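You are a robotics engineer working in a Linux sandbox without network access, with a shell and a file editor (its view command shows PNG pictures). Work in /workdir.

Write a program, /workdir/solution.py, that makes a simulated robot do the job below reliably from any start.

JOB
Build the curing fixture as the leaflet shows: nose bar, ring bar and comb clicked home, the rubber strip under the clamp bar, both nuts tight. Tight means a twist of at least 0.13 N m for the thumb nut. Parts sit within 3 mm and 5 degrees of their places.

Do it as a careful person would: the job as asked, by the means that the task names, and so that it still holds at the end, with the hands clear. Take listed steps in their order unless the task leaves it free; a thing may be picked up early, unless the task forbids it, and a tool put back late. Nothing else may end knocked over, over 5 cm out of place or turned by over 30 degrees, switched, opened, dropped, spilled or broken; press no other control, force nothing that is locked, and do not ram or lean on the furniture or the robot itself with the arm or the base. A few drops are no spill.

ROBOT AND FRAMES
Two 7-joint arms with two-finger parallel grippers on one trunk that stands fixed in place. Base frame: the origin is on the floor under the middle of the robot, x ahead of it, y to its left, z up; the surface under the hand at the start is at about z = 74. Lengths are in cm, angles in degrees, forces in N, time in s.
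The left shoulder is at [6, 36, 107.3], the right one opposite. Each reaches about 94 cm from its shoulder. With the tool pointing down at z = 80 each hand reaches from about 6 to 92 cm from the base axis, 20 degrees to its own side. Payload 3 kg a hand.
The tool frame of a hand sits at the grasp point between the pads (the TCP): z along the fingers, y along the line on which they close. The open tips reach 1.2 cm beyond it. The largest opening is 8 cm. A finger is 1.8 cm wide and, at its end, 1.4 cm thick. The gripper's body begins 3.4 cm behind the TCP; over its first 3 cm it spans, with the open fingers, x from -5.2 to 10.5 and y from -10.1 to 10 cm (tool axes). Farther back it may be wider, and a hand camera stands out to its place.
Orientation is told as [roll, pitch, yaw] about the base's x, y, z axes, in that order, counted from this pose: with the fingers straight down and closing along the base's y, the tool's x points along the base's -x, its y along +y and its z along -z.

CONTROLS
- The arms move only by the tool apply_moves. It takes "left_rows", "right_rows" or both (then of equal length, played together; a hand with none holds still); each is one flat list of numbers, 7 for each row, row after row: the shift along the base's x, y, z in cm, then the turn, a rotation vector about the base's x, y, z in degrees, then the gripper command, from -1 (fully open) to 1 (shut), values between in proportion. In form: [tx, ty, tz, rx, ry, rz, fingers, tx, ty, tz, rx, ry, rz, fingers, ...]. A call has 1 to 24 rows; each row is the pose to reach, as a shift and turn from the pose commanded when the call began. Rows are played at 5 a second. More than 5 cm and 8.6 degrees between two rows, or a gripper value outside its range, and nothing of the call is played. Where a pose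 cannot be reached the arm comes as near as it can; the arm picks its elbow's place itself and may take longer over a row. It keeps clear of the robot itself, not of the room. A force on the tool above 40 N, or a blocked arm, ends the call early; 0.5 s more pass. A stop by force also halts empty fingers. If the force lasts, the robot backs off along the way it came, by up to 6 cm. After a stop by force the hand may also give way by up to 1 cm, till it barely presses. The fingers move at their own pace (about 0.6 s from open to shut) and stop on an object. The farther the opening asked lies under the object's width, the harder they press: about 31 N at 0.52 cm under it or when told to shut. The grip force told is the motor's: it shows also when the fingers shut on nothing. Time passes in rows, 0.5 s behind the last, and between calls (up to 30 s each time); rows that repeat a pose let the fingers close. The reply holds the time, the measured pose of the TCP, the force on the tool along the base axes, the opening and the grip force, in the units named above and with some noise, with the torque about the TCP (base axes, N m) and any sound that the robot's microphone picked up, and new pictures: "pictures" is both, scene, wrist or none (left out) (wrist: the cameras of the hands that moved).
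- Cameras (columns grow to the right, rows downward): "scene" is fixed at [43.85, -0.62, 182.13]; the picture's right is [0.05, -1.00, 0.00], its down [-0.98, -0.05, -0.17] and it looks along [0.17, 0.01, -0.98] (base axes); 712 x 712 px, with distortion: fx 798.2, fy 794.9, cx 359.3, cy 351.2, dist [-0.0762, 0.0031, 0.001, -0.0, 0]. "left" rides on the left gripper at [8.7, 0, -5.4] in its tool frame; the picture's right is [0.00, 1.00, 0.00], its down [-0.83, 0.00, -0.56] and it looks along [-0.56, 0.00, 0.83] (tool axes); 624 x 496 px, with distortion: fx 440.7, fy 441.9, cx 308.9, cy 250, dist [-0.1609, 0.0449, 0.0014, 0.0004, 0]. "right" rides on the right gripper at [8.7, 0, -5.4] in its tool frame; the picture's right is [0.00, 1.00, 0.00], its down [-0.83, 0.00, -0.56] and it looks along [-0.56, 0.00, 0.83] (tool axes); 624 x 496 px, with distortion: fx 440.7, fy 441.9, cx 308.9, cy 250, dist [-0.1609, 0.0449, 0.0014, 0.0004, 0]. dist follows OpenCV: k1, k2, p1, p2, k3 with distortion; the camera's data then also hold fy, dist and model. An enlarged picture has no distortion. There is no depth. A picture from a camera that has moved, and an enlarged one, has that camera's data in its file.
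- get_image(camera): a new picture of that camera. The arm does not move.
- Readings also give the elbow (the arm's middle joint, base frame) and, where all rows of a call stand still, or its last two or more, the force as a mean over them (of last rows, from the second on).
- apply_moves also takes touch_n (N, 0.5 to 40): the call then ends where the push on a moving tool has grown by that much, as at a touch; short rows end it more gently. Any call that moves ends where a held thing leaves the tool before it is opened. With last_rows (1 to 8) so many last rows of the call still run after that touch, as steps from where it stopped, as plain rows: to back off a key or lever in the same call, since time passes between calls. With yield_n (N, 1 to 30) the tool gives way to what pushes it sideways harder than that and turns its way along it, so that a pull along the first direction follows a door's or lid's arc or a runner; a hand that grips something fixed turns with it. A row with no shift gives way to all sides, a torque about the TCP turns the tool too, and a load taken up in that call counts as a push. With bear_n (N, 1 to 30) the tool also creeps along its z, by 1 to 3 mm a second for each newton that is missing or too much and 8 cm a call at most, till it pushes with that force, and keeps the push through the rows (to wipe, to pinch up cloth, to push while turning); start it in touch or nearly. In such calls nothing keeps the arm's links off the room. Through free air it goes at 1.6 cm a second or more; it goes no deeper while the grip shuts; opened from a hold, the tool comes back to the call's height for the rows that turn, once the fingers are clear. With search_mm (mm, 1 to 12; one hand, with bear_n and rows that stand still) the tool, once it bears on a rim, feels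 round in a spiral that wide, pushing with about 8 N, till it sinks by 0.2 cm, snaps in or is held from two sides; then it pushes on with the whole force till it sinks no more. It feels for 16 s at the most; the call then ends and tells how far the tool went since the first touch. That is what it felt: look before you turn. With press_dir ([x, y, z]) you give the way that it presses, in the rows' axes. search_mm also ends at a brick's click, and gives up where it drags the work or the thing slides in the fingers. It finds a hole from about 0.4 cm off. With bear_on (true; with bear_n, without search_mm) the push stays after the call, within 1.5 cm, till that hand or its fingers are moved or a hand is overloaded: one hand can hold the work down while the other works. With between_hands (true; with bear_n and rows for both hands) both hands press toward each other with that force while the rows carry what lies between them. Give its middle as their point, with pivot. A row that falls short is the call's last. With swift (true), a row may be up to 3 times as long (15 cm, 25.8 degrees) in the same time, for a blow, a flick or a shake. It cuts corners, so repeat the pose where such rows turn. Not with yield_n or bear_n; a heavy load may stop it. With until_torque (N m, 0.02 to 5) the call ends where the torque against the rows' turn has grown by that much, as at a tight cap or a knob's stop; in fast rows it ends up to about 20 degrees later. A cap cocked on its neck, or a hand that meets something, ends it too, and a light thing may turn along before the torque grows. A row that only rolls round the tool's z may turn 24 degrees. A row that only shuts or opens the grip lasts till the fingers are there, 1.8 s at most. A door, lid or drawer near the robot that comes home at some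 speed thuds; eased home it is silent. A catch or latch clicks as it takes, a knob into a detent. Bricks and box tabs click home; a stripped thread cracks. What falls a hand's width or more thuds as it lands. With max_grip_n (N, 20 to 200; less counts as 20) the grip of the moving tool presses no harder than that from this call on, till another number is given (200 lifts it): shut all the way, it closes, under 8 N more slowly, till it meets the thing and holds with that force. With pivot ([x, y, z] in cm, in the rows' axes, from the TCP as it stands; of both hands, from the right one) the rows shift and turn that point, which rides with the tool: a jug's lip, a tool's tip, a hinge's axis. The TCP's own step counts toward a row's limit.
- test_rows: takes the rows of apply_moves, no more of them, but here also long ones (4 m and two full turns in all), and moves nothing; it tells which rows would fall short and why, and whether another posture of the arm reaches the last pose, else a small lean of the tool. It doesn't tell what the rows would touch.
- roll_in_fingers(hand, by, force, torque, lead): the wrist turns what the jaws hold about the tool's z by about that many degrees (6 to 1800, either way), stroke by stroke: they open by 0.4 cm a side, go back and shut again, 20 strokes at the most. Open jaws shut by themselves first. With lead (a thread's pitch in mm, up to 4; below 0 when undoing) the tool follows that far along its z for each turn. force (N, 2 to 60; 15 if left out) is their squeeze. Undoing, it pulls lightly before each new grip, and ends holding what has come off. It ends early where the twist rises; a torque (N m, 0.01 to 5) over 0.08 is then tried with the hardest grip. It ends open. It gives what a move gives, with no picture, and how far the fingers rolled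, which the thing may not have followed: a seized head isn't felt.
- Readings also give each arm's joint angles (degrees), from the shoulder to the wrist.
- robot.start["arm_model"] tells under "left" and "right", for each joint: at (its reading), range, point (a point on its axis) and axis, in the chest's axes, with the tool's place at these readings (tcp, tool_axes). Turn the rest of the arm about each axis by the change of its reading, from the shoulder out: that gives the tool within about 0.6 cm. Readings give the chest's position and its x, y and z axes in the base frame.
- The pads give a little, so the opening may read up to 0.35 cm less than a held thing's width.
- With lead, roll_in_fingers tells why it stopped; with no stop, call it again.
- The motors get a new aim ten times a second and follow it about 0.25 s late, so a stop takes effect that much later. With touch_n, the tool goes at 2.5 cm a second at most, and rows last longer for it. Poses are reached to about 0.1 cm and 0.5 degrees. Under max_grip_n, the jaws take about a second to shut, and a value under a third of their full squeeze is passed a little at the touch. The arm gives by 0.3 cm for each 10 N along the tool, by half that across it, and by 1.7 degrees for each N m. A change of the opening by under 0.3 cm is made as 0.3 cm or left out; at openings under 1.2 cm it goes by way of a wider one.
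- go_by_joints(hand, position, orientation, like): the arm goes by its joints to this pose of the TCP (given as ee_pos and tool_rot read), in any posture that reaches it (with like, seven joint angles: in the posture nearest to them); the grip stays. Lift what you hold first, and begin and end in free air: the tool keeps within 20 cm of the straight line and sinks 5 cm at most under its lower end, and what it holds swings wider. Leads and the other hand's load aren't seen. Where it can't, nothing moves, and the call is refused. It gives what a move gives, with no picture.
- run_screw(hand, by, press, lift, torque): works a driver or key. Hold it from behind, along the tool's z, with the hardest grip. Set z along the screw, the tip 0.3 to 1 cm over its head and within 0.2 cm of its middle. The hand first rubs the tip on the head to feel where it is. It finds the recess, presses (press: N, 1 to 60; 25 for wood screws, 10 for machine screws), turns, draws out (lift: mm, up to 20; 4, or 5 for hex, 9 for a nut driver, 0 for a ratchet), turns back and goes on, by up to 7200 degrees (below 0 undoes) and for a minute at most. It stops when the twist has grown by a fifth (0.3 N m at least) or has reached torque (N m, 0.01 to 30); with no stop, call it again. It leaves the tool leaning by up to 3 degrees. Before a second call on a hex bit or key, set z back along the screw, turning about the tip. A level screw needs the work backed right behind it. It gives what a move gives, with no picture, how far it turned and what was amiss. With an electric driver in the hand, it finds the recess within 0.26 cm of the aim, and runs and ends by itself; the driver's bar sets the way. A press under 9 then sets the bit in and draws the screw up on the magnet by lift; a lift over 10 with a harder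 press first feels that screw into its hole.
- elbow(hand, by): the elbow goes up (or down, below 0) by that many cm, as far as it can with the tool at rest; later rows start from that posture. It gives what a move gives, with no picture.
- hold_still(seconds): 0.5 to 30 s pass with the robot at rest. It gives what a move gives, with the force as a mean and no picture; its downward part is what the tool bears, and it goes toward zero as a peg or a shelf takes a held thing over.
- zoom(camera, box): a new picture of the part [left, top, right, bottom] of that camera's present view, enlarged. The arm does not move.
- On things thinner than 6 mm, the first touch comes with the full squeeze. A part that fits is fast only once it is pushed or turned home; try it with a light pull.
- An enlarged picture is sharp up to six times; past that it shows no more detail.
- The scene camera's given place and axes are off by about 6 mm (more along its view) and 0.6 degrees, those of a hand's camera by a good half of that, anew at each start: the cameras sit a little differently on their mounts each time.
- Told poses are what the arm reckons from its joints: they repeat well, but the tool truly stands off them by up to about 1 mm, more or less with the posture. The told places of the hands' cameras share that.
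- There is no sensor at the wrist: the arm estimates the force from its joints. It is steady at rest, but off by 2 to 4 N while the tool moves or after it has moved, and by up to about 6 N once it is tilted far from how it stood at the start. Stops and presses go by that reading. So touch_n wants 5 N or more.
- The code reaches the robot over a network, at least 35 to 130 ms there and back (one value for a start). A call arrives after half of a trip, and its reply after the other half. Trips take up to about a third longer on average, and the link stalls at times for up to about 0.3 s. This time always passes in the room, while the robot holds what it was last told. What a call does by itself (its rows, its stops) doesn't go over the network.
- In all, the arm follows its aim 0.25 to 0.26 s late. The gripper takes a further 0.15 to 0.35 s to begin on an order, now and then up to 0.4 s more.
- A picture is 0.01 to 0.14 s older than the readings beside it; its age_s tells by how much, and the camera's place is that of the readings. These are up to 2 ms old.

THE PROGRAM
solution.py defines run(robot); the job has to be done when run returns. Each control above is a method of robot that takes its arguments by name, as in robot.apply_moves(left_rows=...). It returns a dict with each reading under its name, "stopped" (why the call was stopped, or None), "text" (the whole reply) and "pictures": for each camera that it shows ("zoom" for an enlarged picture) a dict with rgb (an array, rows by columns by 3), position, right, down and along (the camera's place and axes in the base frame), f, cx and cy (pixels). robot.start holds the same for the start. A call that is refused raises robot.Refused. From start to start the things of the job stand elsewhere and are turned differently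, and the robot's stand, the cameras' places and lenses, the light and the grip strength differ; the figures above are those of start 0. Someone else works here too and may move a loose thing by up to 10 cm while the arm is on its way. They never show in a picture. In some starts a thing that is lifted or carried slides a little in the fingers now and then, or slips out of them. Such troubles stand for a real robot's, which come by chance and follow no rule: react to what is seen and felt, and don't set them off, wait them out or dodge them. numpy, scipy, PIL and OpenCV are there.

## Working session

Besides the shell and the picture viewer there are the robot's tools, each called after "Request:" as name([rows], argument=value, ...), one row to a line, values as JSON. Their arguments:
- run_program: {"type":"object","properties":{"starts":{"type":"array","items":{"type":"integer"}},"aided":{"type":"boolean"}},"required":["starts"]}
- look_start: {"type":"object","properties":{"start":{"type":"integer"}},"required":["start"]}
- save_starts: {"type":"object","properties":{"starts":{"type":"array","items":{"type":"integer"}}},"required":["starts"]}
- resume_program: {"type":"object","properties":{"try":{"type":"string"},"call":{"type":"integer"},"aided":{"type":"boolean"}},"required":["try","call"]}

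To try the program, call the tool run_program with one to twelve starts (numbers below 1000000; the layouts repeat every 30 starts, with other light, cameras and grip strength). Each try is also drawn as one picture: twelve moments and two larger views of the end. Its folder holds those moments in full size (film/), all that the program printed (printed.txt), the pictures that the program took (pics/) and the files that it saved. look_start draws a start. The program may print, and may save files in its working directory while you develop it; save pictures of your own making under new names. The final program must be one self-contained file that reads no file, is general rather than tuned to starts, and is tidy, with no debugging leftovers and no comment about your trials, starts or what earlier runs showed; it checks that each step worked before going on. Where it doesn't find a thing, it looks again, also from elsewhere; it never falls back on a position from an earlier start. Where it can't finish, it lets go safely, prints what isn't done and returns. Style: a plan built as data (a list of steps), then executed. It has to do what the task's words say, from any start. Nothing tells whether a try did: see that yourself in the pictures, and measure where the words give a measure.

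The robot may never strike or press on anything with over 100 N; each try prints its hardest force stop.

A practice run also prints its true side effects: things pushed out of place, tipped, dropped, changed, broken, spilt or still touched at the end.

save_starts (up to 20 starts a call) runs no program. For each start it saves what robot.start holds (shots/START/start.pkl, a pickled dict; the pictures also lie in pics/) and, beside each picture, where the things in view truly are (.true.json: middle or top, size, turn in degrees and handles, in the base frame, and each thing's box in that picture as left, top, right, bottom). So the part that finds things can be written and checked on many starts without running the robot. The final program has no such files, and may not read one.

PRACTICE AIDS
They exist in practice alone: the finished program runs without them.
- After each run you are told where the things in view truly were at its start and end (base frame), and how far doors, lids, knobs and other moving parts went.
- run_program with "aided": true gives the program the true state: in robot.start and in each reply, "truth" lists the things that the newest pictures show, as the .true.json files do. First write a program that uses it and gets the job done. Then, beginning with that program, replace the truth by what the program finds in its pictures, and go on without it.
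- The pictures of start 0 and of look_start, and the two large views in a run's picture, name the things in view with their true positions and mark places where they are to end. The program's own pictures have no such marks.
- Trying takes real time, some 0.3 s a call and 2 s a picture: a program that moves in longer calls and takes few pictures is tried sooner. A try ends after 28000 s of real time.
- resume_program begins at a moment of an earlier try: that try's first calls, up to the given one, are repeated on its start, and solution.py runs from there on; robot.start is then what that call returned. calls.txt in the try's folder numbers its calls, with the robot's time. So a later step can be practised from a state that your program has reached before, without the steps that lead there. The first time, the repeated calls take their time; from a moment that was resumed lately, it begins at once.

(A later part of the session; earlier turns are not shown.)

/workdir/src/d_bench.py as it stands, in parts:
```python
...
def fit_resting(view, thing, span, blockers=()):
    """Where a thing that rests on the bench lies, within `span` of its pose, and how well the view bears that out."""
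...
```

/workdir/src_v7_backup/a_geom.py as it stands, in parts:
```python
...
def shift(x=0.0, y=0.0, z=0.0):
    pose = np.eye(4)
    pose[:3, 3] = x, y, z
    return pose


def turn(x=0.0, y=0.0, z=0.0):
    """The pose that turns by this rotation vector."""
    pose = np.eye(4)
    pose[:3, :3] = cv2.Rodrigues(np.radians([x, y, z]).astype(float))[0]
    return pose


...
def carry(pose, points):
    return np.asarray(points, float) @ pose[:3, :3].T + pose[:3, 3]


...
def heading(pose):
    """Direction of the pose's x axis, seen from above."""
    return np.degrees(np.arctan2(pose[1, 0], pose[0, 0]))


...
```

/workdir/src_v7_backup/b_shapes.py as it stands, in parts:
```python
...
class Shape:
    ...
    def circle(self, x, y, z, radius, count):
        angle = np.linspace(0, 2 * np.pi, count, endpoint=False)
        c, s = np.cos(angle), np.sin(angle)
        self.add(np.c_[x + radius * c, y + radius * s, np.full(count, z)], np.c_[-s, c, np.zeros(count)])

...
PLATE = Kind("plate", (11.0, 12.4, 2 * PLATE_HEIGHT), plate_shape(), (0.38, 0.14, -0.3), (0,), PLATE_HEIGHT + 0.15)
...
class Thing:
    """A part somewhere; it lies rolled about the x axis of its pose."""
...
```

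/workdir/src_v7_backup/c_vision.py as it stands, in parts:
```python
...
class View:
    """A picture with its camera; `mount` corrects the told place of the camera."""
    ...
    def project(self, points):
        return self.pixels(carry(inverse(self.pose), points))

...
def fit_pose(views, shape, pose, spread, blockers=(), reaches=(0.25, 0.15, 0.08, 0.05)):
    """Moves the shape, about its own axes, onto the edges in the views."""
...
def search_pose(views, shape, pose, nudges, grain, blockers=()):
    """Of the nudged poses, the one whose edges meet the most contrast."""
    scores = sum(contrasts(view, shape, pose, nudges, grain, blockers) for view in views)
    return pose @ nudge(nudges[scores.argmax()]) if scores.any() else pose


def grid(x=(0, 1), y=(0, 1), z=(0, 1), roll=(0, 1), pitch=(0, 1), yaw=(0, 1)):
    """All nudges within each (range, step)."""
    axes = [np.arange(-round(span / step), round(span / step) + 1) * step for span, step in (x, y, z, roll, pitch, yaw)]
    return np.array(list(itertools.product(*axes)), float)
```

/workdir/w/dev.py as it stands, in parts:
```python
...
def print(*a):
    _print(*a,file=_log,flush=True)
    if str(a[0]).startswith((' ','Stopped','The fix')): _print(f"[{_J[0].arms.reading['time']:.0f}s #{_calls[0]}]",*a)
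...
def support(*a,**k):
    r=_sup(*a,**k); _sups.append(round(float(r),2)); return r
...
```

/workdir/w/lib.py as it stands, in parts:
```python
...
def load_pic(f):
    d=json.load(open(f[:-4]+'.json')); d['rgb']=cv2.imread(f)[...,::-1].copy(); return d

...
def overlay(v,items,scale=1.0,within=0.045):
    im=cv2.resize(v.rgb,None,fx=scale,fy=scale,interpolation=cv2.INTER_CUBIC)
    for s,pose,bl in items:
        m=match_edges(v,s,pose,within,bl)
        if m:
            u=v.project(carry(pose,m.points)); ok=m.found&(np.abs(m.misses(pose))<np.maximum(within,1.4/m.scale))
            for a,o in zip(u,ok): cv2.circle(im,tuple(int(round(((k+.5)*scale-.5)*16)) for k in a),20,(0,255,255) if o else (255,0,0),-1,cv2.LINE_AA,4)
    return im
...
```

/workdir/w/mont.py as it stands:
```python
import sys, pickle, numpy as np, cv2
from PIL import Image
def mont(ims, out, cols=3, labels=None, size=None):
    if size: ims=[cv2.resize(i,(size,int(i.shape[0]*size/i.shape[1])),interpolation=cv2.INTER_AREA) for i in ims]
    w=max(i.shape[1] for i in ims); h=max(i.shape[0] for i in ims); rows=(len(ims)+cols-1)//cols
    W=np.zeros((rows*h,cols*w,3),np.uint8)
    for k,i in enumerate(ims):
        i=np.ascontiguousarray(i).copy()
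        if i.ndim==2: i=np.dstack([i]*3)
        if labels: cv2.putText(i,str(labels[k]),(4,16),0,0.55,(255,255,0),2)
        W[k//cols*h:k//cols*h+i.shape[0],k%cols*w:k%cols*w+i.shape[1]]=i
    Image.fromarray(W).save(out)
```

```bash
cd /workdir; d=runs/066_start339; ls $d | head -80; cat $d/log.txt | cut -c1-240 | head -150
```

```text
calls.txt
film
film.png
log.txt
o001_nose.jpg
o002_plate.jpg
o003_plate.jpg
o004_plate.jpg
o005_plate.jpg
o006_plate.jpg
o007_plate.jpg
o008_plate.jpg
o009_plate.jpg
o010_plate.jpg
o011_plate.jpg
o012_plate.jpg
o013_plate.jpg
pics
printed.txt
solution.py
state0027.pkl
state0190.pkl
state0192.pkl
find the plate and the parts
  [0s #0] look_over 50 22
  [4s #4] note nose bar 0 0.96 (54.29,4.04,74.45 h108.2) True
  [4s #5] note rubber strip 0 0.93 (71.14,18.96,74.40 h136.1) True
  [4s #5] look_over 78 30
  [9s #8] look_over 78 8
  [14s #11] note plate 0 0.92 (73.37,1.16,76.70 h-110.9) True
  [14s #12] note ring bar 0 0.92 (61.42,3.89,74.45 h93.9) True
  [14s #13] note clamp bar 0 0.97 (66.36,-13.37,74.40 h166.0) True
  [14s #13] look_over 50 0
  [27s #17] note nose bar 0 0.98 (54.75,2.79,74.45 h108.4) True
  [27s #17] look_over 50 -24
  [33s #20] note clamp bar 0 0.96 (66.59,-14.62,74.40 h165.6) True
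  [33s #21] note thumb nut 0 0.76 (64.28,-19.23,74.70 h180.0) True
  [33s #21] look_over 78 -34
  [38s #24] note comb -90 0.91 (76.44,-25.64,74.55 h9.2) True
  [38s #25] note thumb nut 0 0.77 (88.36,-23.81,74.70 h180.0) True
  [38s #25] look_over 78 -10
  [46s #27] step ended 
stand the plate where both hands reach it
  [46s #27] site (49.40,0.00,76.70 h0.0) ['nose bar']
  [46s #27] approach nose bar  left [  0.   0.   1.   0.  -0. 180.] open 3.4 8 51.4
  [54s #30] sight nose bar 0 0.99 (54.83,3.61,74.45 h108.4) moved [ 0.75 -0.33 -0.03] o001
  [62s #37] take left nose bar w 1.87 pose [   0.04    0.1    -1.08    0.     -0.   -179.81] seen-pose [-0.05  0.   -0.04 -0.06  0.6  -0.08] True [0.97, 0.57, 0.97, 0.97] roll 0 stripes 1.0
  [64s #38] put_down left nose bar (58.70,15.58,75.53 h120.0)
  [70s #42] note nose bar 0 0.00 (58.77,15.50,74.45 h120.1) True
  [72s #43] site (49.40,0.00,76.70 h0.0) []
  [72s #43] approach plate  right [  0.    -1.4    1.35   0.    -0.   180.  ] open 3.16 -6 67.8
  [79s #46] sight plate 0 0.92 (74.27,0.77,76.70 h-111.1) moved [ 0.05  0.99 -0.18] o002
  [85s #51] take right plate w 1.68 pose [ -0.05  -1.48  -1.38   0.     0.   179.56] seen-pose [ 0.02 -0.   -0.04  0.03 -1.15  0.01] False [0.45, 0.32, 0.3, 0.46] roll 0 stripes 0.0
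  [86s #52] put_down right plate (49.44,1.48,78.08 h-179.6)
  [88s #53] apply_moves right {} pos [64.22, 1.28, 80.59] F [1.9, -3.4, 0.4] w 0.0   stopped in row 6 (right hand): the held thing left the tool; the commanded pose is now the
  the plate slipped out of the right hand
  [88s #53] note plate 0 0.00 (65.20,0.18,76.70 h-136.9) False
  [93s #55] look_over 65 0
  [97s #58] note plate 0 0.50 (68.88,1.40,76.70 h-123.3) True
  [97s #58] site (49.40,0.00,76.70 h0.0) []
  [97s #58] approach plate  right [  0.    -1.4    1.35   0.    -0.   180.  ] open 3.16 -20 64.3
  [109s #61] sight plate 0 0.53 (69.48,0.95,76.70 h-125.8) moved [ 0.04  0.75 -2.57] o003
  the right hand does not get to its place
  [122s #69] look_over 69 1
  [125s #72] look_over 64 -14
  [137s #75] look_over 66 -36
  [139s #77] look_over 52 -36
  [141s #79] look_over 48 -12
  [144s #81] look_over 48 12
  [150s #84] look_over 52 38
  [153s #86] look_over 66 38
  [155s #88] look_over 64 14
  [158s #91] note clamp bar 0 0.97 (66.22,-13.23,74.40 h166.0) True
  [158s #91] look_over 50 22
  [161s #93] look_over 78 30
  [164s #95] look_over 78 8
  [166s #98] note plate 0 0.53 (68.88,1.33,76.70 h-123.1) True
  [166s #98] site (49.40,0.00,76.70 h0.0) []
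  [166s #98] approach plate  left [ 0.   -1.4   1.35 -0.   -0.    0.  ] open 3.16 -49 62.2
  [176s #100] sight plate 0 0.57 (68.82,0.66,76.70 h-125.4) moved [ 0.59  0.31 -2.37] o004
  [181s #102] apply_moves left {'touch_n': 9} pos [67.76, 1.57, 78.64] F [-1.3, 0.9, 1.3] w 3.19   stopped in row 6 (left hand): the force on the tool changed by as much as was asked; the c
  the left hand met something on its way down
  [187s #104] look_over 69 1
  [191s #107] note plate 0 0.52 (68.88,1.35,76.70 h-123.5) True
  [191s #107] site (49.40,0.00,76.70 h0.0) []
  [191s #107] approach plate  right [  0.    -1.4    1.35   0.    -0.   180.  ] open 3.16 -20 64.3
  [202s #110] sight plate 0 0.52 (69.44,0.92,76.70 h-125.7) moved [ 0.05  0.7  -2.2 ] o005
  the right hand does not get to its place
  [216s #118] look_over 69 1
  [219s #121] note plate 0 0.51 (68.88,1.35,76.70 h-123.6) True
  [219s #121] site (49.40,0.00,76.70 h0.0) []
  [219s #121] approach plate  left [-0.   -1.4   1.35 -0.   -0.    0.  ] open 3.16 -50 62.2
  [229s #124] sight plate 0 0.58 (68.76,0.49,76.70 h-125.4) moved [ 0.79  0.38 -1.89] o006
  [234s #126] apply_moves left {'touch_n': 9} pos [67.71, 1.32, 78.64] F [1.4, -0.9, 2.2] w 3.19   stopped in row 6 (left hand): the force on the tool changed by as much as was asked; the c
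  the left hand met something on its way down
  [240s #128] look_over 69 0
  [244s #131] note plate 0 0.52 (68.88,1.35,76.70 h-123.5) True
  [244s #131] site (49.40,0.00,76.70 h0.0) []
  [244s #131] approach plate  left [ 0.1  -1.4   1.63 -0.   28.    0.  ] open 3.16 -50 62.3
  [253s #133] sight plate 0 0.62 (68.92,0.83,76.70 h-125.1) moved [ 0.4   0.31 -1.62] o007
  [258s #135] apply_moves left {'touch_n': 9} pos [67.67, 1.4, 78.84] F [1.5, -1.7, 1.3] w 3.14   stopped in row 6 (left hand): the force on the tool changed by as much as was asked; the c
  the left hand met something on its way down
  [264s #137] look_over 69 1
  [268s #140] note plate 0 0.51 (68.93,1.45,76.70 h-124.4) True
  [268s #140] site (49.40,0.00,76.70 h0.0) []
  [268s #140] approach plate  right [  0.    -1.4    1.35   0.    -0.   180.  ] open 3.16 -21 64.4
  [282s #143] sight plate 0 0.50 (69.52,0.91,76.70 h-125.7) moved [ 0.12  0.8  -1.23] o008
  [287s #145] apply_moves right {'touch_n': 9} pos [68.38, 1.59, 78.53] F [1.6, -1.9, 0.3] w 3.17   stopped in row 6 (right hand): the force on the tool changed by as much as was asked; the 
  the right hand met something on its way down
  [293s #147] look_over 70 1
  [296s #150] note plate 0 0.51 (68.94,1.45,76.70 h-124.5) True
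  [296s #150] site (49.40,0.00,76.70 h0.0) []
  [296s #150] approach plate  left [ 0.   -1.4   1.35  0.   -0.    0.  ] open 3.16 -51 62.2
  [306s #153] sight plate 0 0.59 (68.81,0.64,76.70 h-125.5) moved [ 0.74  0.34 -0.95] o009
  [311s #155] apply_moves left {'touch_n': 9} pos [67.69, 1.38, 78.65] F [1.3, -1.1, 2.6] w 3.14   stopped in row 6 (left hand): the force on the tool changed by as much as was asked; the c
  the left hand met something on its way down
  [317s #157] look_over 69 1
  [321s #160] note plate 0 0.52 (68.88,1.37,76.70 h-123.4) True
  [321s #160] site (49.40,0.00,76.70 h0.0) []
  [321s #160] approach plate  left [ -0.1   -1.4    1.63 -43.55   0.   174.65] open 3.16 130 63.8
  [328s #162] sight plate 0 0.52 (68.59,0.97,76.70 h-125.1) moved [ 0.49 -0.02 -1.74] o010
  [332s #164] apply_moves left {'touch_n': 9} pos [67.62, 2.12, 78.74] F [-0.2, 1.7, 1.2] w 3.12   stopped in row 6 (left hand): the force on the tool changed by as much as was asked; the c
  the left hand met something on its way down
  [338s #166] look_over 69 1
  [342s #169] note plate 0 0.52 (68.91,1.38,76.70 h-123.4) True
  [342s #169] site (49.40,0.00,76.70 h0.0) []
  [342s #169] approach plate  left [ -0.09  -1.4    1.61  -0.   -24.     0.  ] open 3.16 -50 63.5
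  [352s #172] sight plate 0 0.60 (68.87,0.78,76.70 h-125.3) moved [ 0.52  0.3  -1.85] o011
  [357s #174] apply_moves left {'touch_n': 9} pos [67.88, 1.77, 78.72] F [0.2, 0.3, 1.9] w 3.17   stopped in row 7 (left hand): the force on the tool changed by as much as was asked; the c
  the left hand met something on its way down
  [364s #176] look_over 69 1
  [368s #179] note plate 0 0.52 (68.89,1.36,76.70 h-123.5) True
  [368s #179] site (49.40,0.00,76.70 h0.0) []
  [368s #179] approach plate  right [  0.09  -1.4    1.61  37.42  -0.   176.07] open 3.16 -20 58.2
  [380s #182] sight plate 0 0.48 (68.89,1.36,76.70 h-123.5) moved [0. 0. 0.] o012
  the plate is not where it was
  [385s #183] look_over 69 1
  [389s #186] note plate 0 0.52 (68.88,1.36,76.70 h-123.4) True
  [389s #186] site (49.40,0.00,76.70 h0.0) []
  [389s #186] approach plate  left [ 0.1  -1.4   1.63  0.   28.   -0.  ] open 3.16 -50 62.4
  [398s #188] sight plate 0 0.63 (68.95,0.83,76.70 h-125.2) moved [ 0.4   0.35 -1.81] o013
  [403s #190] apply_moves left {'touch_n': 9} pos [67.66, 1.45, 78.82] F [0.9, -2.2, 2.6] w 3.17   stopped in row 6 (left hand): the force on the tool changed by as much as was asked; the c
  the left hand met something on its way down
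  [403s #190] step ended the left hand met something on its way down
  [410s #192] step ended 
Stopped: the left hand met something on its way down. Not done: stand the plate where both hands reach it; check the left camera against the plate; check the right camera against the plate; lay the nose bar on its pins; click the nose bar h
```

```bash
cd /workdir; python3 -c "
import cv2,numpy as np
d='runs/066_start339/'
ims=[cv2.resize(cv2.imread(d+f),(640,640)) for f in ('o002_plate.jpg','o003_plate.jpg','o004_plate.jpg')]
cv2.imwrite('w/a.png',np.hstack(ims))
"; ls runs/066_start339/pics | head -60; cat runs/066_start339/calls.txt | sed -n 40,66p | cut -c1-200
```

```text
000_left.json
000_left.png
000_right.json
000_right.png
000_scene.json
000_scene.png
003_left.json
003_left.png
004_zoom.json
004_zoom.png
005_zoom.json
005_zoom.png
008_left.json
008_left.png
009_zoom.json
009_zoom.png
012_left.json
012_left.png
013_zoom.json
013_zoom.png
014_zoom.json
014_zoom.png
015_zoom.json
015_zoom.png
019_right.json
019_right.png
020_zoom.json
020_zoom.png
023_right.json
023_right.png
024_zoom.json
024_zoom.png
025_zoom.json
025_zoom.png
028_right.json
028_right.png
029_zoom.json
029_zoom.png
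030_zoom.json
030_zoom.png
033_right.json
033_right.png
037_zoom.json
037_zoom.png
045_left.json
045_left.png
057_zoom.json
057_zoom.png
063_right.json
063_right.png
070_left.json
070_left.png
071_zoom.json
071_zoom.png
075_zoom.json
075_zoom.png
088_left.json
088_left.png
089_zoom.json
089_zoom.png
40 66.5 s apply_moves
41 69.0 s apply_moves
42 70.5 s apply_moves
43 71.5 s apply_moves
44 75.0 s apply_moves
45 78.7 s apply_moves
46 78.8 s zoom
47 80.5 s apply_moves
48 82.3 s apply_moves
49 83.1 s apply_moves
50 84.7 s apply_moves
51 84.8 s get_image
52 86.5 s apply_moves
53 88.3 s apply_moves
54 89.5 s apply_moves
55 93.2 s apply_moves
56 97.2 s apply_moves
57 97.3 s get_image
58 97.6 s zoom
59 104.8 s apply_moves
60 109.3 s apply_moves
61 109.4 s zoom
62 111.8 s apply_moves
63 113.6 s apply_moves
64 114.4 s apply_moves
65 115.2 s apply_moves
66 116.0 s apply_moves
```

View /workdir/w/a.png

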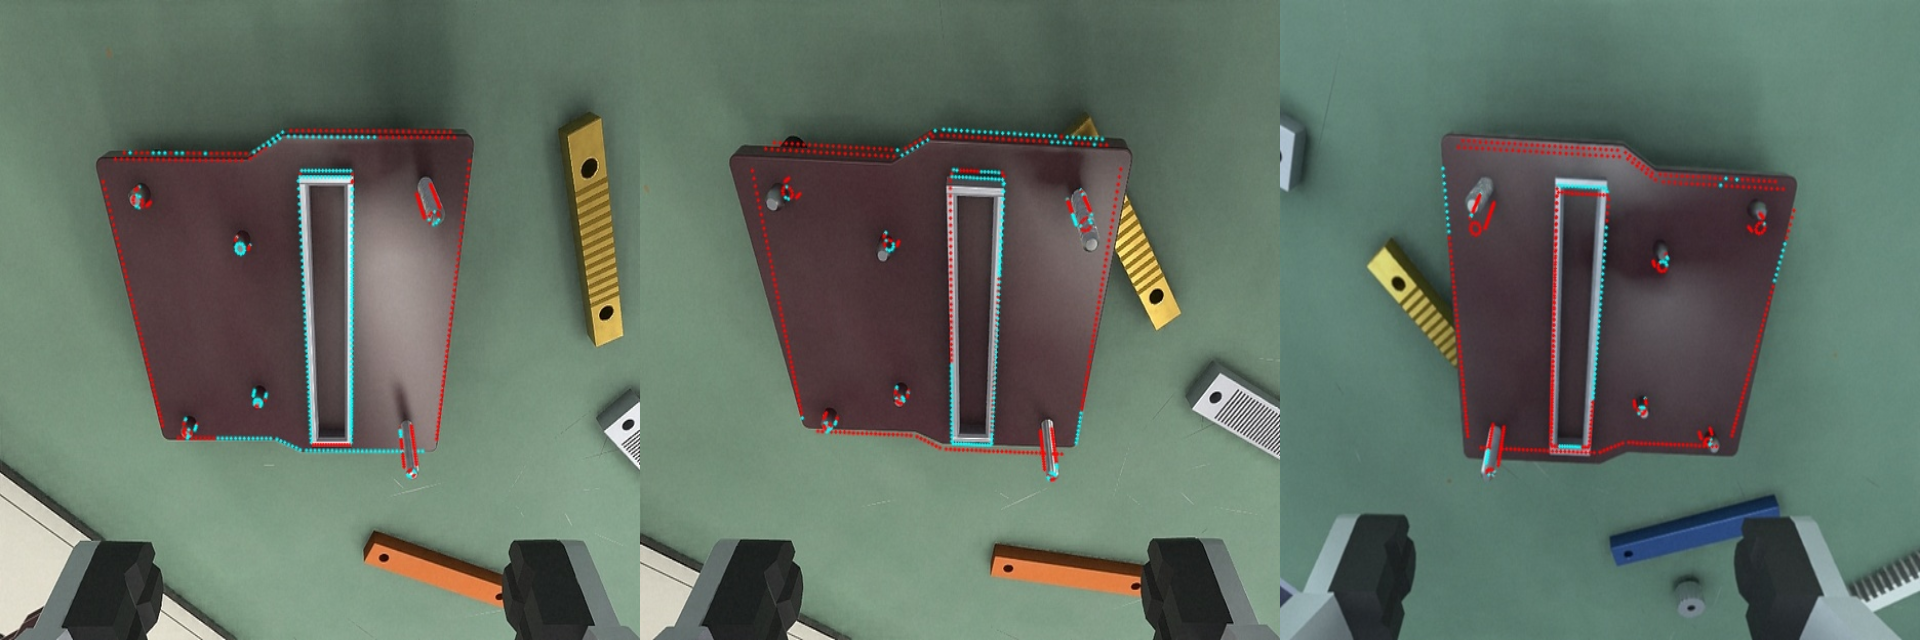

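```bash
cd /workdir; cat w/slips.py; python3 w/slips.py 2>&1 | tail -30; grep -h "slipped out" runs/06[2-6]*/log.txt | sort | uniq -c; cat runs/066_start339/pics/075_zoom.json; ls runs/066_start339/pics | grep zoom.png | tr '\n' ' '
```

```text
import re,glob,sys,numpy as np
for f in sorted(glob.glob('runs/0*_start*/log.txt')):
    if f.split('/')[1][:3] in ('037',): continue
    L=open(f).read().split('\n'); plate=None; take=None
    for i,l in enumerate(L):
        m=re.search(r'(note|sight) plate \d+ \S+ \(([-\d.]+),([-\d.]+)',l)
        if m: plate=np.array([float(m[2]),float(m[3])])
        m=re.search(r'pos \[([-\d.]+), ([-\d.]+), ([-\d.]+)\].*left the tool',l)
        if m and plate is not None:
            p=np.array([float(m[k]) for k in (1,2,3)]); kind=L[i+1].strip()[4:].split(' slipped')[0]
            tr=any('trace' in x for x in L[i:i+25])
            print(f.split('/')[1],kind,'dist %.1f'%np.linalg.norm(p[:2]-plate),'z',p[2],'TRACE'*tr)
057_start318 ring bar dist 20.0 z 78.11 
057_start318 thumb nut dist 15.8 z 82.41 
057_start319 plate dist 1.4 z 80.54 
057_start319 rubber strip dist 4.6 z 82.22 TRACE
057_start319 rubber strip dist 15.8 z 82.7 
057_start319 thumb nut dist 28.8 z 86.05 
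057_start321 nose bar dist 27.3 z 85.76 
057_start321 clamp bar dist 4.7 z 82.13 
062_start323 plate dist 1.4 z 80.59 
062_start323 ring bar dist 16.9 z 82.36 
062_start324 nose bar dist 7.5 z 82.7 
062_start324 nose bar dist 12.2 z 77.99 
062_start325 ring bar dist 8.6 z 80.97 
062_start326 plate dist 10.9 z 80.57 
062_start326 plate dist 1.4 z 80.62 
062_start326 clamp bar dist 28.2 z 82.34 
062_start333 plate dist 1.4 z 80.56 
062_start333 ring bar dist 12.0 z 78.18 
062_start333 ring bar dist 6.8 z 83.68 
066_start339 plate dist 10.1 z 80.59 
066_start341 plate dist 1.4 z 80.56 
066_start341 nose bar dist 40.6 z 77.89 
066_start341 clamp bar dist 18.9 z 78.0 
066_start342 plate dist 5.2 z 80.63 
066_start342 nose bar dist 24.1 z 80.45 
066_start342 thumb nut dist 19.2 z 82.64 
066_start342 thumb nut dist 10.1 z 82.56 
066_start344 clamp bar dist 25.2 z 82.15 
066_start346 comb dist 8.3 z 84.86 
066_start346 clamp bar dist 26.9 z 82.23 
      3   the clamp bar slipped out of the left hand
      1   the clamp bar slipped out of the right hand
      1   the comb slipped out of the right hand
      4   the nose bar slipped out of the right hand
      3   the plate slipped out of the left hand
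      4   the plate slipped out of the right hand
      1   the ring bar slipped out of the left hand
      3   the ring bar slipped out of the right hand
      2   the thumb nut slipped out of the right hand
{"position": [62.98, -5.13, 91.89], "right": [-0.836, 0.5486, -0.0023], "down": [0.4526, 0.6922, 0.5621], "along": [0.31, 0.4689, -0.8271], "f": 430.5, "cx": 342.1, "cy": 282.0, "age_s": 0.082}004_zoom.png 005_zoom.png 009_zoom.png 013_zoom.png 014_zoom.png 015_zoom.png 020_zoom.png 024_zoom.png 025_zoom.png 029_zoom.png 030_zoom.png 037_zoom.png 057_zoom.png 071_zoom.png 075_zoom.png 089_zoom.png 112_zoom.png 119_zoom.png 123_zoom.png 131_zoom.png 135_zoom.png 147_zoom.png 151_zoom.png 159_zoom.png 162_zoom.png 170_zoom.png 173_zoom.png 181_zoom.png 185_zoom.png 192_zoom.png 195_zoom.png 203_zoom.png 206_zoom.png 214_zoom.png 217_zoom.png 222_zoom.png 224_zoom.png 
```

```bash
cd /workdir; cat shots/0/pics/000_scene.true.json | python3 -c "
import json,sys
d=json.load(sys.stdin)
for t in d['things']: print(t)
"; for f in runs/06[2-6]*/log.txt; do grep -H -B3 -A6 "plate slipped" $f | cut -c1-210; done | head -120
```

```text
{'name': 'fixture plate', 'centre': [59.3, -13.7, 76.6], 'size': [11.0, 12.4, 5.2], 'yaw': 55.0, 'tilt': 0, 'foot_top_z': [74.0, 79.1], 'box': [411, 318, 526, 435]}
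{'name': 'rubber strip', 'centre': [64.2, 25.1, 74.4], 'size': [10.4, 1.6, 0.8], 'yaw': 156.0, 'tilt': 0, 'foot_top_z': [74.0, 74.8], 'box': [163, 297, 210, 368]}
{'name': 'clamp bar', 'centre': [79.9, 23.3, 74.4], 'size': [10.4, 1.6, 0.8], 'yaw': 138.0, 'tilt': 0, 'foot_top_z': [74.0, 74.8], 'box': [178, 196, 238, 254]}
{'name': 'slotted nose bar', 'centre': [86.0, -29.1, 74.4], 'size': [9.3, 2.0, 0.9], 'yaw': 24.0, 'tilt': 0, 'foot_top_z': [74.0, 74.9], 'box': [556, 170, 596, 234]}
{'name': 'brass ring bar', 'centre': [57.2, 10.6, 74.4], 'size': [8.0, 1.2, 0.9], 'yaw': 30.0, 'tilt': 0, 'foot_top_z': [74.0, 74.9], 'box': [270, 359, 304, 414]}
{'name': 'cord comb', 'centre': [68.6, 7.0, 74.5], 'size': [8.6, 1.1, 1.8], 'yaw': -160.0, 'tilt': 90, 'foot_top_z': [74.0, 75.1], 'box': [303, 276, 333, 338]}
{'name': 'thumb nut', 'centre': [77.1, -1.9, 74.7], 'size': [1.9, 1.9, 1.4], 'yaw': 120.0, 'tilt': 0, 'foot_top_z': [74.0, 75.4], 'box': [378, 243, 391, 258]}
{'name': 'thumb nut', 'centre': [68.2, -0.2, 74.7], 'size': [1.9, 1.9, 1.4], 'yaw': 86.0, 'tilt': 0, 'foot_top_z': [74.0, 75.4], 'box': [363, 304, 376, 318]}
{'name': 'blue connector', 'centre': [74.0, 43.0, 77.2], 'size': [0.9, 0.7, 4.9], 'yaw': -90.0, 'tilt': 0, 'foot_top_z': [74.8, 79.7], 'box': [53, 247, 69, 260]}
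{'name': 'beige connector', 'centre': [74.0, 46.2, 77.2], 'size': [0.9, 0.7, 4.9], 'yaw': -90.0, 'tilt': 0, 'foot_top_z': [74.8, 79.7], 'box': [30, 246, 47, 257]}
{'name': 'blue connector', 'centre': [74.0, 49.4, 77.2], 'size': [0.9, 0.7, 4.9], 'yaw': -90.0, 'tilt': 0, 'foot_top_z': [74.8, 79.7]}
{'name': 'teal connector', 'centre': [74.0, 52.6, 77.2], 'size': [0.9, 0.7, 4.9], 'yaw': -90.0, 'tilt': 0, 'foot_top_z': [74.8, 79.7]}
{'name': 'connector rack', 'centre': [74.0, 51.0, 74.8], 'size': [19.6, 5.0, 1.6], 'yaw': -90.0, 'tilt': 0, 'foot_top_z': [74.0, 75.6], 'box': [5, 239, 83, 278]}
{'name': 'beige connector', 'centre': [74.0, 55.8, 77.2], 'size': [0.9, 0.7, 4.9], 'yaw': -90.0, 'tilt': 0, 'foot_top_z': [74.8, 79.7]}
{'name': 'teal connector', 'centre': [74.0, 59.0, 77.2], 'size': [0.9, 0.7, 4.9], 'yaw': -90.0, 'tilt': 0, 'foot_top_z': [74.8, 79.7]}
runs/062_start323/log.txt-  [54s #34] take right plate w 1.68 pose [  0.19  -1.51  -1.36   0.    -0.   179.48] seen-pose [-0.05  0.01 -0.04 -0.18  0.69 -0.04] True [0.33, 0.35, 0.6, 0.6] roll 0 stripes 0.0
runs/062_start323/log.txt-  [56s #35] put_down right plate (45.80,-1.50,78.06 h-179.5)
runs/062_start323/log.txt-  [56s #36] apply_moves right {} pos [45.9, -0.58, 80.59] F [-1.5, 1.0, 0.3] w 0.0   stopped in row 1 (right hand): the held thing left the tool; the commanded pose is now the
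runs/062_start323/log.txt:  the plate slipped out of the right hand
runs/062_start323/log.txt-  [56s #36] note plate 0 0.00 (47.42,-0.53,76.70 h-96.1) False
runs/062_start323/log.txt-  [62s #38] look_over 47 -1
runs/062_start323/log.txt-  [66s #41] note plate 0 0.95 (47.25,-0.77,76.70 h-96.0) True
runs/062_start323/log.txt-  [66s #41] site (46.00,-3.00,76.70 h0.0) []
runs/062_start323/log.txt-  [66s #41] approach plate  right [  0.    -1.4    1.35   0.    -0.   180.  ] open 3.16 -3 45.3
runs/062_start323/log.txt-  [73s #43] sight plate 0 0.96 (47.35,-0.66,76.70 h-96.1) moved [-0.12  0.09 -0.04] o002
runs/062_start326/log.txt-  [84s #50] take left plate w 1.67 pose [-0.01  1.58 -1.36  0.   -0.    0.12] seen-pose [ 0.03  0.01 -0.04 -0.07 -0.24 -0.03] False [0.39, 0.31, 0.31, 0.46] roll 0 stripes 0.0
runs/062_start326/log.txt-  [86s #51] put_down left plate (49.01,-1.58,78.06 h179.9)
runs/062_start326/log.txt-  [89s #52] apply_moves left {} pos [56.84, -0.53, 80.57] F [-1.0, 0.2, 1.6] w 0.0   stopped in row 9 (left hand): the held thing left the tool; the commanded pose is now the 
runs/062_start326/log.txt:  the plate slipped out of the left hand
runs/062_start326/log.txt-  [89s #52] note plate 0 0.00 (57.88,0.67,76.70 h-41.2) False
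runs/062_start326/log.txt-  [94s #54] look_over 58 1
runs/062_start326/log.txt-  [98s #57] note plate 0 0.87 (60.26,0.99,76.70 h-53.1) True
runs/062_start326/log.txt-  [98s #57] site (49.00,0.00,76.70 h0.0) []
runs/062_start326/log.txt-  [98s #57] approach plate  left [ 0.   -1.4   1.35  0.   -0.    0.  ] open 3.16 26 56.0
runs/062_start326/log.txt-  [104s #59] sight plate 0 0.89 (60.39,0.78,76.70 h-53.2) moved [ 0.25 -0.02 -0.09] o003
runs/062_start326/log.txt-  [113s #66] take left plate w 1.67 pose [-0.02  1.58 -1.35 -0.   -0.    0.58] seen-pose [ 0.01  0.    0.04 -0.14 -0.82 -0.03] True [0.56, 0.41, 0.33, 0.52] roll 0 stripes 0.0
runs/062_start326/log.txt-  [115s #67] apply_moves left {} pos [59.27, -0.1, 80.62] F [-0.6, 0.0, 0.9] w 0.0   stopped in row 2 (left hand): the held thing left the tool; the commanded pose is now the 
runs/062_start326/log.txt:  the plate slipped out of the left hand
runs/062_start326/log.txt-  [115s #67] note plate 0 0.00 (60.53,0.87,76.70 h-52.6) False
runs/062_start326/log.txt-  [119s #69] look_over 61 1
runs/062_start326/log.txt-  [124s #72] note plate 0 0.87 (59.80,0.52,76.70 h-54.2) True
runs/062_start326/log.txt-  [124s #72] site (49.00,0.00,76.70 h0.0) []
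runs/062_start326/log.txt-  [124s #72] approach plate  left [ 0.   -1.4   1.35 -0.   -0.    0.  ] open 3.16 25 55.8
runs/062_start326/log.txt-  [131s #74] sight plate 0 0.91 (59.88,0.32,76.70 h-54.4) moved [ 0.21 -0.05 -0.16] o004
runs/062_start333/log.txt-  [76s #42] sight plate 0 0.87 (65.87,-1.08,76.70 h103.6) moved [-0.41  0.04  0.03] o002
runs/062_start333/log.txt-  [83s #49] take left plate w 1.69 pose [  0.04  -1.22  -1.36  -0.    -0.   179.75] seen-pose [ 0.05 -0.03  0.09 -0.34 -0.16  0.06] True [0.98, 0.44, 0.5, 0.97] roll 0 stripes 0.0
runs/062_start333/log.txt-  [85s #50] apply_moves left {} pos [67.25, -0.73, 80.56] F [0.5, -0.5, -0.4] w 0.0   stopped in row 2 (left hand): the held thing left the tool; the commanded pose is now the 
runs/062_start333/log.txt:  the plate slipped out of the left hand
runs/062_start333/log.txt-  [85s #50] note plate 0 0.00 (66.06,-1.05,76.70 h103.1) False
runs/062_start333/log.txt-  [90s #52] look_over 66 -1
runs/062_start333/log.txt-  [94s #55] note plate 0 0.91 (66.34,-0.76,76.70 h103.4) True
runs/062_start333/log.txt-  [94s #55] site (46.00,9.00,76.70 h0.0) []
runs/062_start333/log.txt-  [94s #55] approach plate  left [  0.    -1.4    1.35   0.    -0.   180.  ] open 3.16 -1 63.4
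runs/062_start333/log.txt-  [106s #58] sight plate 0 0.87 (66.58,-1.14,76.70 h103.6) moved [-0.43 -0.15  0.2 ] o003
runs/066_start339/log.txt-  [85s #51] take right plate w 1.68 pose [ -0.05  -1.48  -1.38   0.     0.   179.56] seen-pose [ 0.02 -0.   -0.04  0.03 -1.15  0.01] False [0.45, 0.32, 0.3, 0.46] roll 0 stripes 0.0
runs/066_start339/log.txt-  [86s #52] put_down right plate (49.44,1.48,78.08 h-179.6)
runs/066_start339/log.txt-  [88s #53] apply_moves right {} pos [64.22, 1.28, 80.59] F [1.9, -3.4, 0.4] w 0.0   stopped in row 6 (right hand): the held thing left the tool; the commanded pose is now the
runs/066_start339/log.txt:  the plate slipped out of the right hand
runs/066_start339/log.txt-  [88s #53] note plate 0 0.00 (65.20,0.18,76.70 h-136.9) False
runs/066_start339/log.txt-  [93s #55] look_over 65 0
runs/066_start339/log.txt-  [97s #58] note plate 0 0.50 (68.88,1.40,76.70 h-123.3) True
runs/066_start339/log.txt-  [97s #58] site (49.40,0.00,76.70 h0.0) []
runs/066_start339/log.txt-  [97s #58] approach plate  right [  0.    -1.4    1.35   0.    -0.   180.  ] open 3.16 -20 64.3
runs/066_start339/log.txt-  [109s #61] sight plate 0 0.53 (69.48,0.95,76.70 h-125.8) moved [ 0.04  0.75 -2.57] o003
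runs/066_start341/log.txt-  [46s #27] sight plate 0 0.92 (49.25,-18.48,76.70 h-98.6) moved [ 0.15  0.08 -0.1 ] o001
runs/066_start341/log.txt-  [52s #32] take right plate w 1.68 pose [ -0.03  -1.39  -1.37  -0.    -0.   179.98] seen-pose [0.04 0.02 0.09 0.04 0.03 0.  ] True [0.98, 0.61, 0.51, 0.98] roll 0 stripes 0.0
runs/066_start341/log.txt-  [53s #33] apply_moves right {} pos [47.85, -18.29, 80.56] F [-0.1, -0.6, -0.4] w 0.0   stopped in row 2 (right hand): the held thing left the tool; the commanded pose is now the
runs/066_start341/log.txt:  the plate slipped out of the right hand
runs/066_start341/log.txt-  [53s #33] note plate 0 0.00 (49.23,-18.53,76.70 h-98.6) False
runs/066_start341/log.txt-  [58s #35] look_over 49 -19
runs/066_start341/log.txt-  [61s #38] note plate 0 0.96 (49.08,-18.32,76.70 h-98.0) True
runs/066_start341/log.txt-  [61s #38] site (46.00,-2.60,76.70 h0.0) []
runs/066_start341/log.txt-  [61s #38] approach plate  right [  0.    -1.4    1.35   0.    -0.   180.  ] open 3.16 14 37.6
runs/066_start341/log.txt-  [69s #40] sight plate 0 0.90 (49.12,-18.47,76.70 h-98.1) moved [ 0.14  0.06 -0.03] o002
runs/066_start342/log.txt-  [55s #34] take right plate w 1.69 pose [ -0.04  -1.45  -1.35   0.    -0.   179.83] seen-pose [ 0.01 -0.   -0.01  0.03 -0.25  0.07] True [0.68, 0.57, 0.42, 0.69] roll 0 stripes 0.0
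runs/066_start342/log.txt-  [57s #35] put_down right plate (46.03,-4.95,78.05 h-179.8)
runs/066_start342/log.txt-  [59s #36] apply_moves right {} pos [52.09, -7.76, 80.63] F [-0.8, 0.1, -0.1] w 0.0   stopped in row 6 (right hand): the held thing left the tool; the commanded pose is now the
runs/066_start342/log.txt:  the plate slipped out of the right hand
runs/066_start342/log.txt-  [59s #36] note plate 0 0.00 (53.12,-8.78,76.70 h-133.5) False
runs/066_start342/log.txt-  [64s #38] look_over 53 -9
runs/066_start342/log.txt-  [67s #41] note plate 0 0.91 (54.36,-9.24,76.70 h-122.5) True
runs/066_start342/log.txt-  [67s #41] site (46.00,-6.40,76.70 h0.0) []
runs/066_start342/log.txt-  [67s #41] approach plate  right [ -0.    -1.4    1.35   0.    -0.   180.  ] open 3.16 -18 46.6
runs/066_start342/log.txt-  [74s #43] sight plate 0 0.92 (54.41,-8.98,76.70 h-122.5) moved [-0.24 -0.09  0.02] o002
```

```bash
cd /workdir/w; cat > tilt1.py <<'E'
from lib import *
d='/workdir/runs/066_start339/pics/'
ims=[]
for n in (71,75,119,123,135,147,173,181,206,217,224,57):
    v=View(load_pic(d+f'{n:03d}_zoom.png'),np.eye(4))
    t=Thing(PLATE,shift(68.9,1.3,76.7)@turn(z=-124)) if n!=57 else Thing(PLATE,shift(73.4,1.16,76.7)@turn(z=-111))
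    t0=time.time()
    pose,score=fit_resting(v,t,1.2)
    t1=time.time()
    shape=t.shape
    p=search_pose([v],shape,pose,grid(x=(0.9,0.3),y=(0.9,0.3),z=(1.2,0.6),roll=(12,4),pitch=(12,4),yaw=(3,3)),0.3)
    p=search_pose([v],shape,p,grid(x=(0.36,0.12),y=(0.36,0.12),z=(0.5,0.25),roll=(3,1.5),pitch=(3,1.5),yaw=(1.5,1.5)),0.12)
    p=fit_pose([v],shape,p,[1,1,1,5,5,3])
    t2=time.time()
    q=fit_pose([v],shape,pose,[1,1,1,10,10,3],reaches=(0.8,0.6,0.4,0.25,0.15,0.08,0.05))
    t3=time.time()
    print(n,'level %.2f'%score,'| search %.2f'%support([v],shape,p),p[:3,3],p[2,:2]*57.3,'%.1f'%heading(p),'| direct %.2f'%support([v],shape,q),q[:3,3],q[2,:2]*57.3,'t %.1f %.1f %.1f'%(t1-t0,t2-t1,t3-t2))
    ims.append(cv2.resize(overlay(v,[(shape,p,())]),(480,480)))
cv2.imwrite('a.png',np.vstack([np.hstack(ims[i:i+4]) for i in (0,4,8)])[...,::-1])
E
OMP_NUM_THREADS=1 python3 tilt1.py
```

```text
71 level 0.52 | search 0.82 [68.65  1.33 76.97] [ 6.65 -0.63] -125.2 | direct 0.82 [68.65  1.33 76.97] [ 6.65 -0.63] t 0.8 3.7 0.1
75 level 0.54 | search 0.97 [69.36  0.79 77.31] [6.84 0.39] -125.5 | direct 0.97 [69.36  0.79 77.31] [6.83 0.39] t 1.0 4.9 0.1
119 level 0.50 | search 0.81 [68.76  1.31 76.88] [ 6.41 -0.35] -125.1 | direct 0.82 [68.76  1.31 76.88] [ 6.41 -0.36] t 0.8 4.5 0.1
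123 level 0.57 | search 0.87 [68.95  0.94 77.01] [5.92 0.48] -125.1 | direct 0.87 [68.95  0.94 77.01] [5.92 0.48] t 1.0 4.8 0.1
135 level 0.56 | search 0.97 [69.42  0.81 77.35] [6.83 0.37] -125.5 | direct 0.97 [69.42  0.81 77.35] [6.82 0.37] t 0.8 4.5 0.1
147 level 0.51 | search 0.80 [68.68  1.32 77.  ] [ 6.61 -0.56] -125.2 | direct 0.80 [68.68  1.32 77.  ] [ 6.61 -0.56] t 0.8 3.7 0.1
173 level 0.52 | search 0.97 [69.4   0.73 77.36] [6.85 0.42] -125.4 | direct 0.97 [69.4   0.73 77.36] [6.85 0.42] t 0.9 5.1 0.1
181 level 0.48 | search 0.82 [68.69  1.33 76.99] [ 6.63 -0.63] -125.1 | direct 0.82 [68.69  1.33 76.99] [ 6.62 -0.63] t 0.8 4.0 0.1
206 level 0.60 | search 0.93 [68.92  0.85 77.08] [5.82 0.4 ] -125.1 | direct 0.93 [68.92  0.85 77.08] [5.82 0.4 ] t 0.9 4.3 0.1
217 level 0.44 | search 0.97 [69.35  0.72 77.33] [6.8  0.27] -125.5 | direct 0.57 [69.05  0.3  77.44] [4.82 0.33] t 1.1 4.6 0.2
224 level 0.63 | search 0.96 [69.03  0.99 77.  ] [6.04 0.16] -125.4 | direct 0.96 [69.03  0.99 77.  ] [6.04 0.16] t 0.8 3.9 0.1
57 level 0.92 | search 0.92 [74.21  0.68 76.9 ] [0.31 0.34] -111.1 | direct 0.92 [74.21  0.68 76.9 ] [0.31 0.34] t 0.3 4.5 0.1
```

View /workdir/w/a.png

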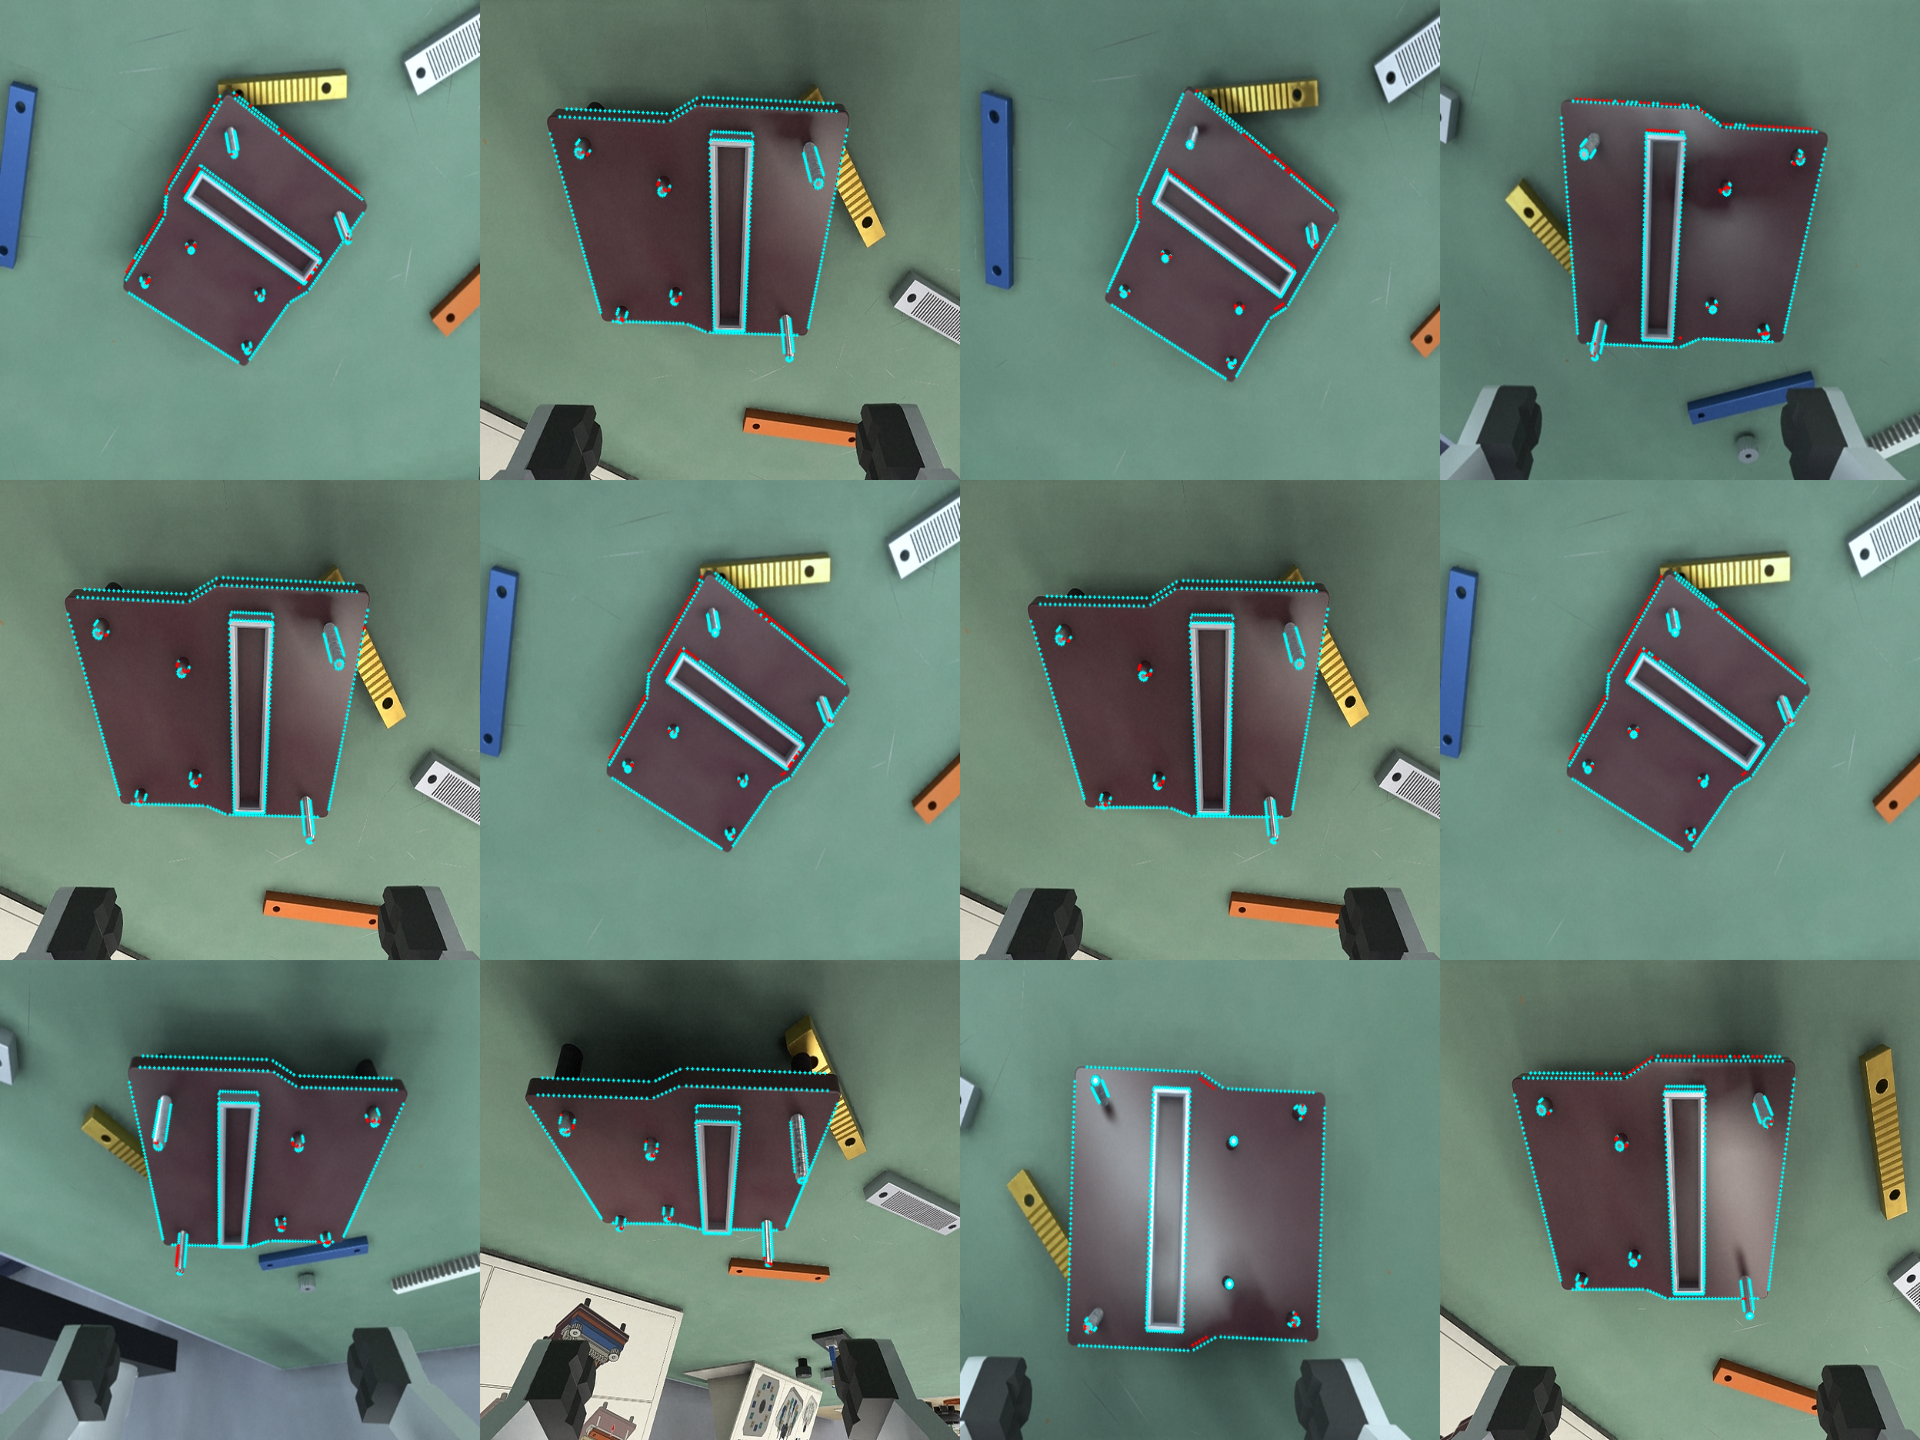

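```bash
cd /workdir/w; cat > tilt2.py <<'E'
from lib import *
d='/workdir/runs/066_start339/pics/'
v=View(load_pic(d+'217_zoom.png'),np.eye(4))
t=Thing(PLATE,shift(68.9,1.3,76.7)@turn(z=-124)); shape=t.shape
pose,score=fit_resting(v,t,1.2)
p=search_pose([v],shape,pose,grid(x=(0.9,0.3),y=(0.9,0.3),z=(1.2,0.6),roll=(12,4),pitch=(12,4),yaw=(3,3)),0.3)
p=fit_pose([v],shape,p,[1,1,1,5,5,3],reaches=(0.6,0.4,0.25,0.15,0.08,0.05))
im=cv2.resize(v.rgb,None,fx=2,fy=2)
for sx,sy in itertools.product((-1,1),repeat=2):
    a=np.linspace(0,6.3,30)
    u=v.project(carry(p,np.c_[sx*4.0+0.45*np.cos(a),sy*5.3+0.45*np.sin(a),0*a-2.7]))
    for q in u: cv2.circle(im,tuple(np.int32((q+.5)*2)),1,(255,0,0),-1)
cv2.imwrite('a.png',im[:600,:,::-1])
E
OMP_NUM_THREADS=1 python3 tilt2.py; cat ed.py
```

```text
def sub(f,a,b,n=1):
    s=open(f).read(); assert s.count(a)>=1,(f,a); assert n!=1 or s.count(a)==1,(f,a,s.count(a)); open(f,'w').write(s.replace(a,b))
def cut(f,a,b,new):
    s=open(f).read(); i=s.index(a); j=s.index(b,i) if b else len(s); open(f,'w').write(s[:i]+new+s[j:])
```

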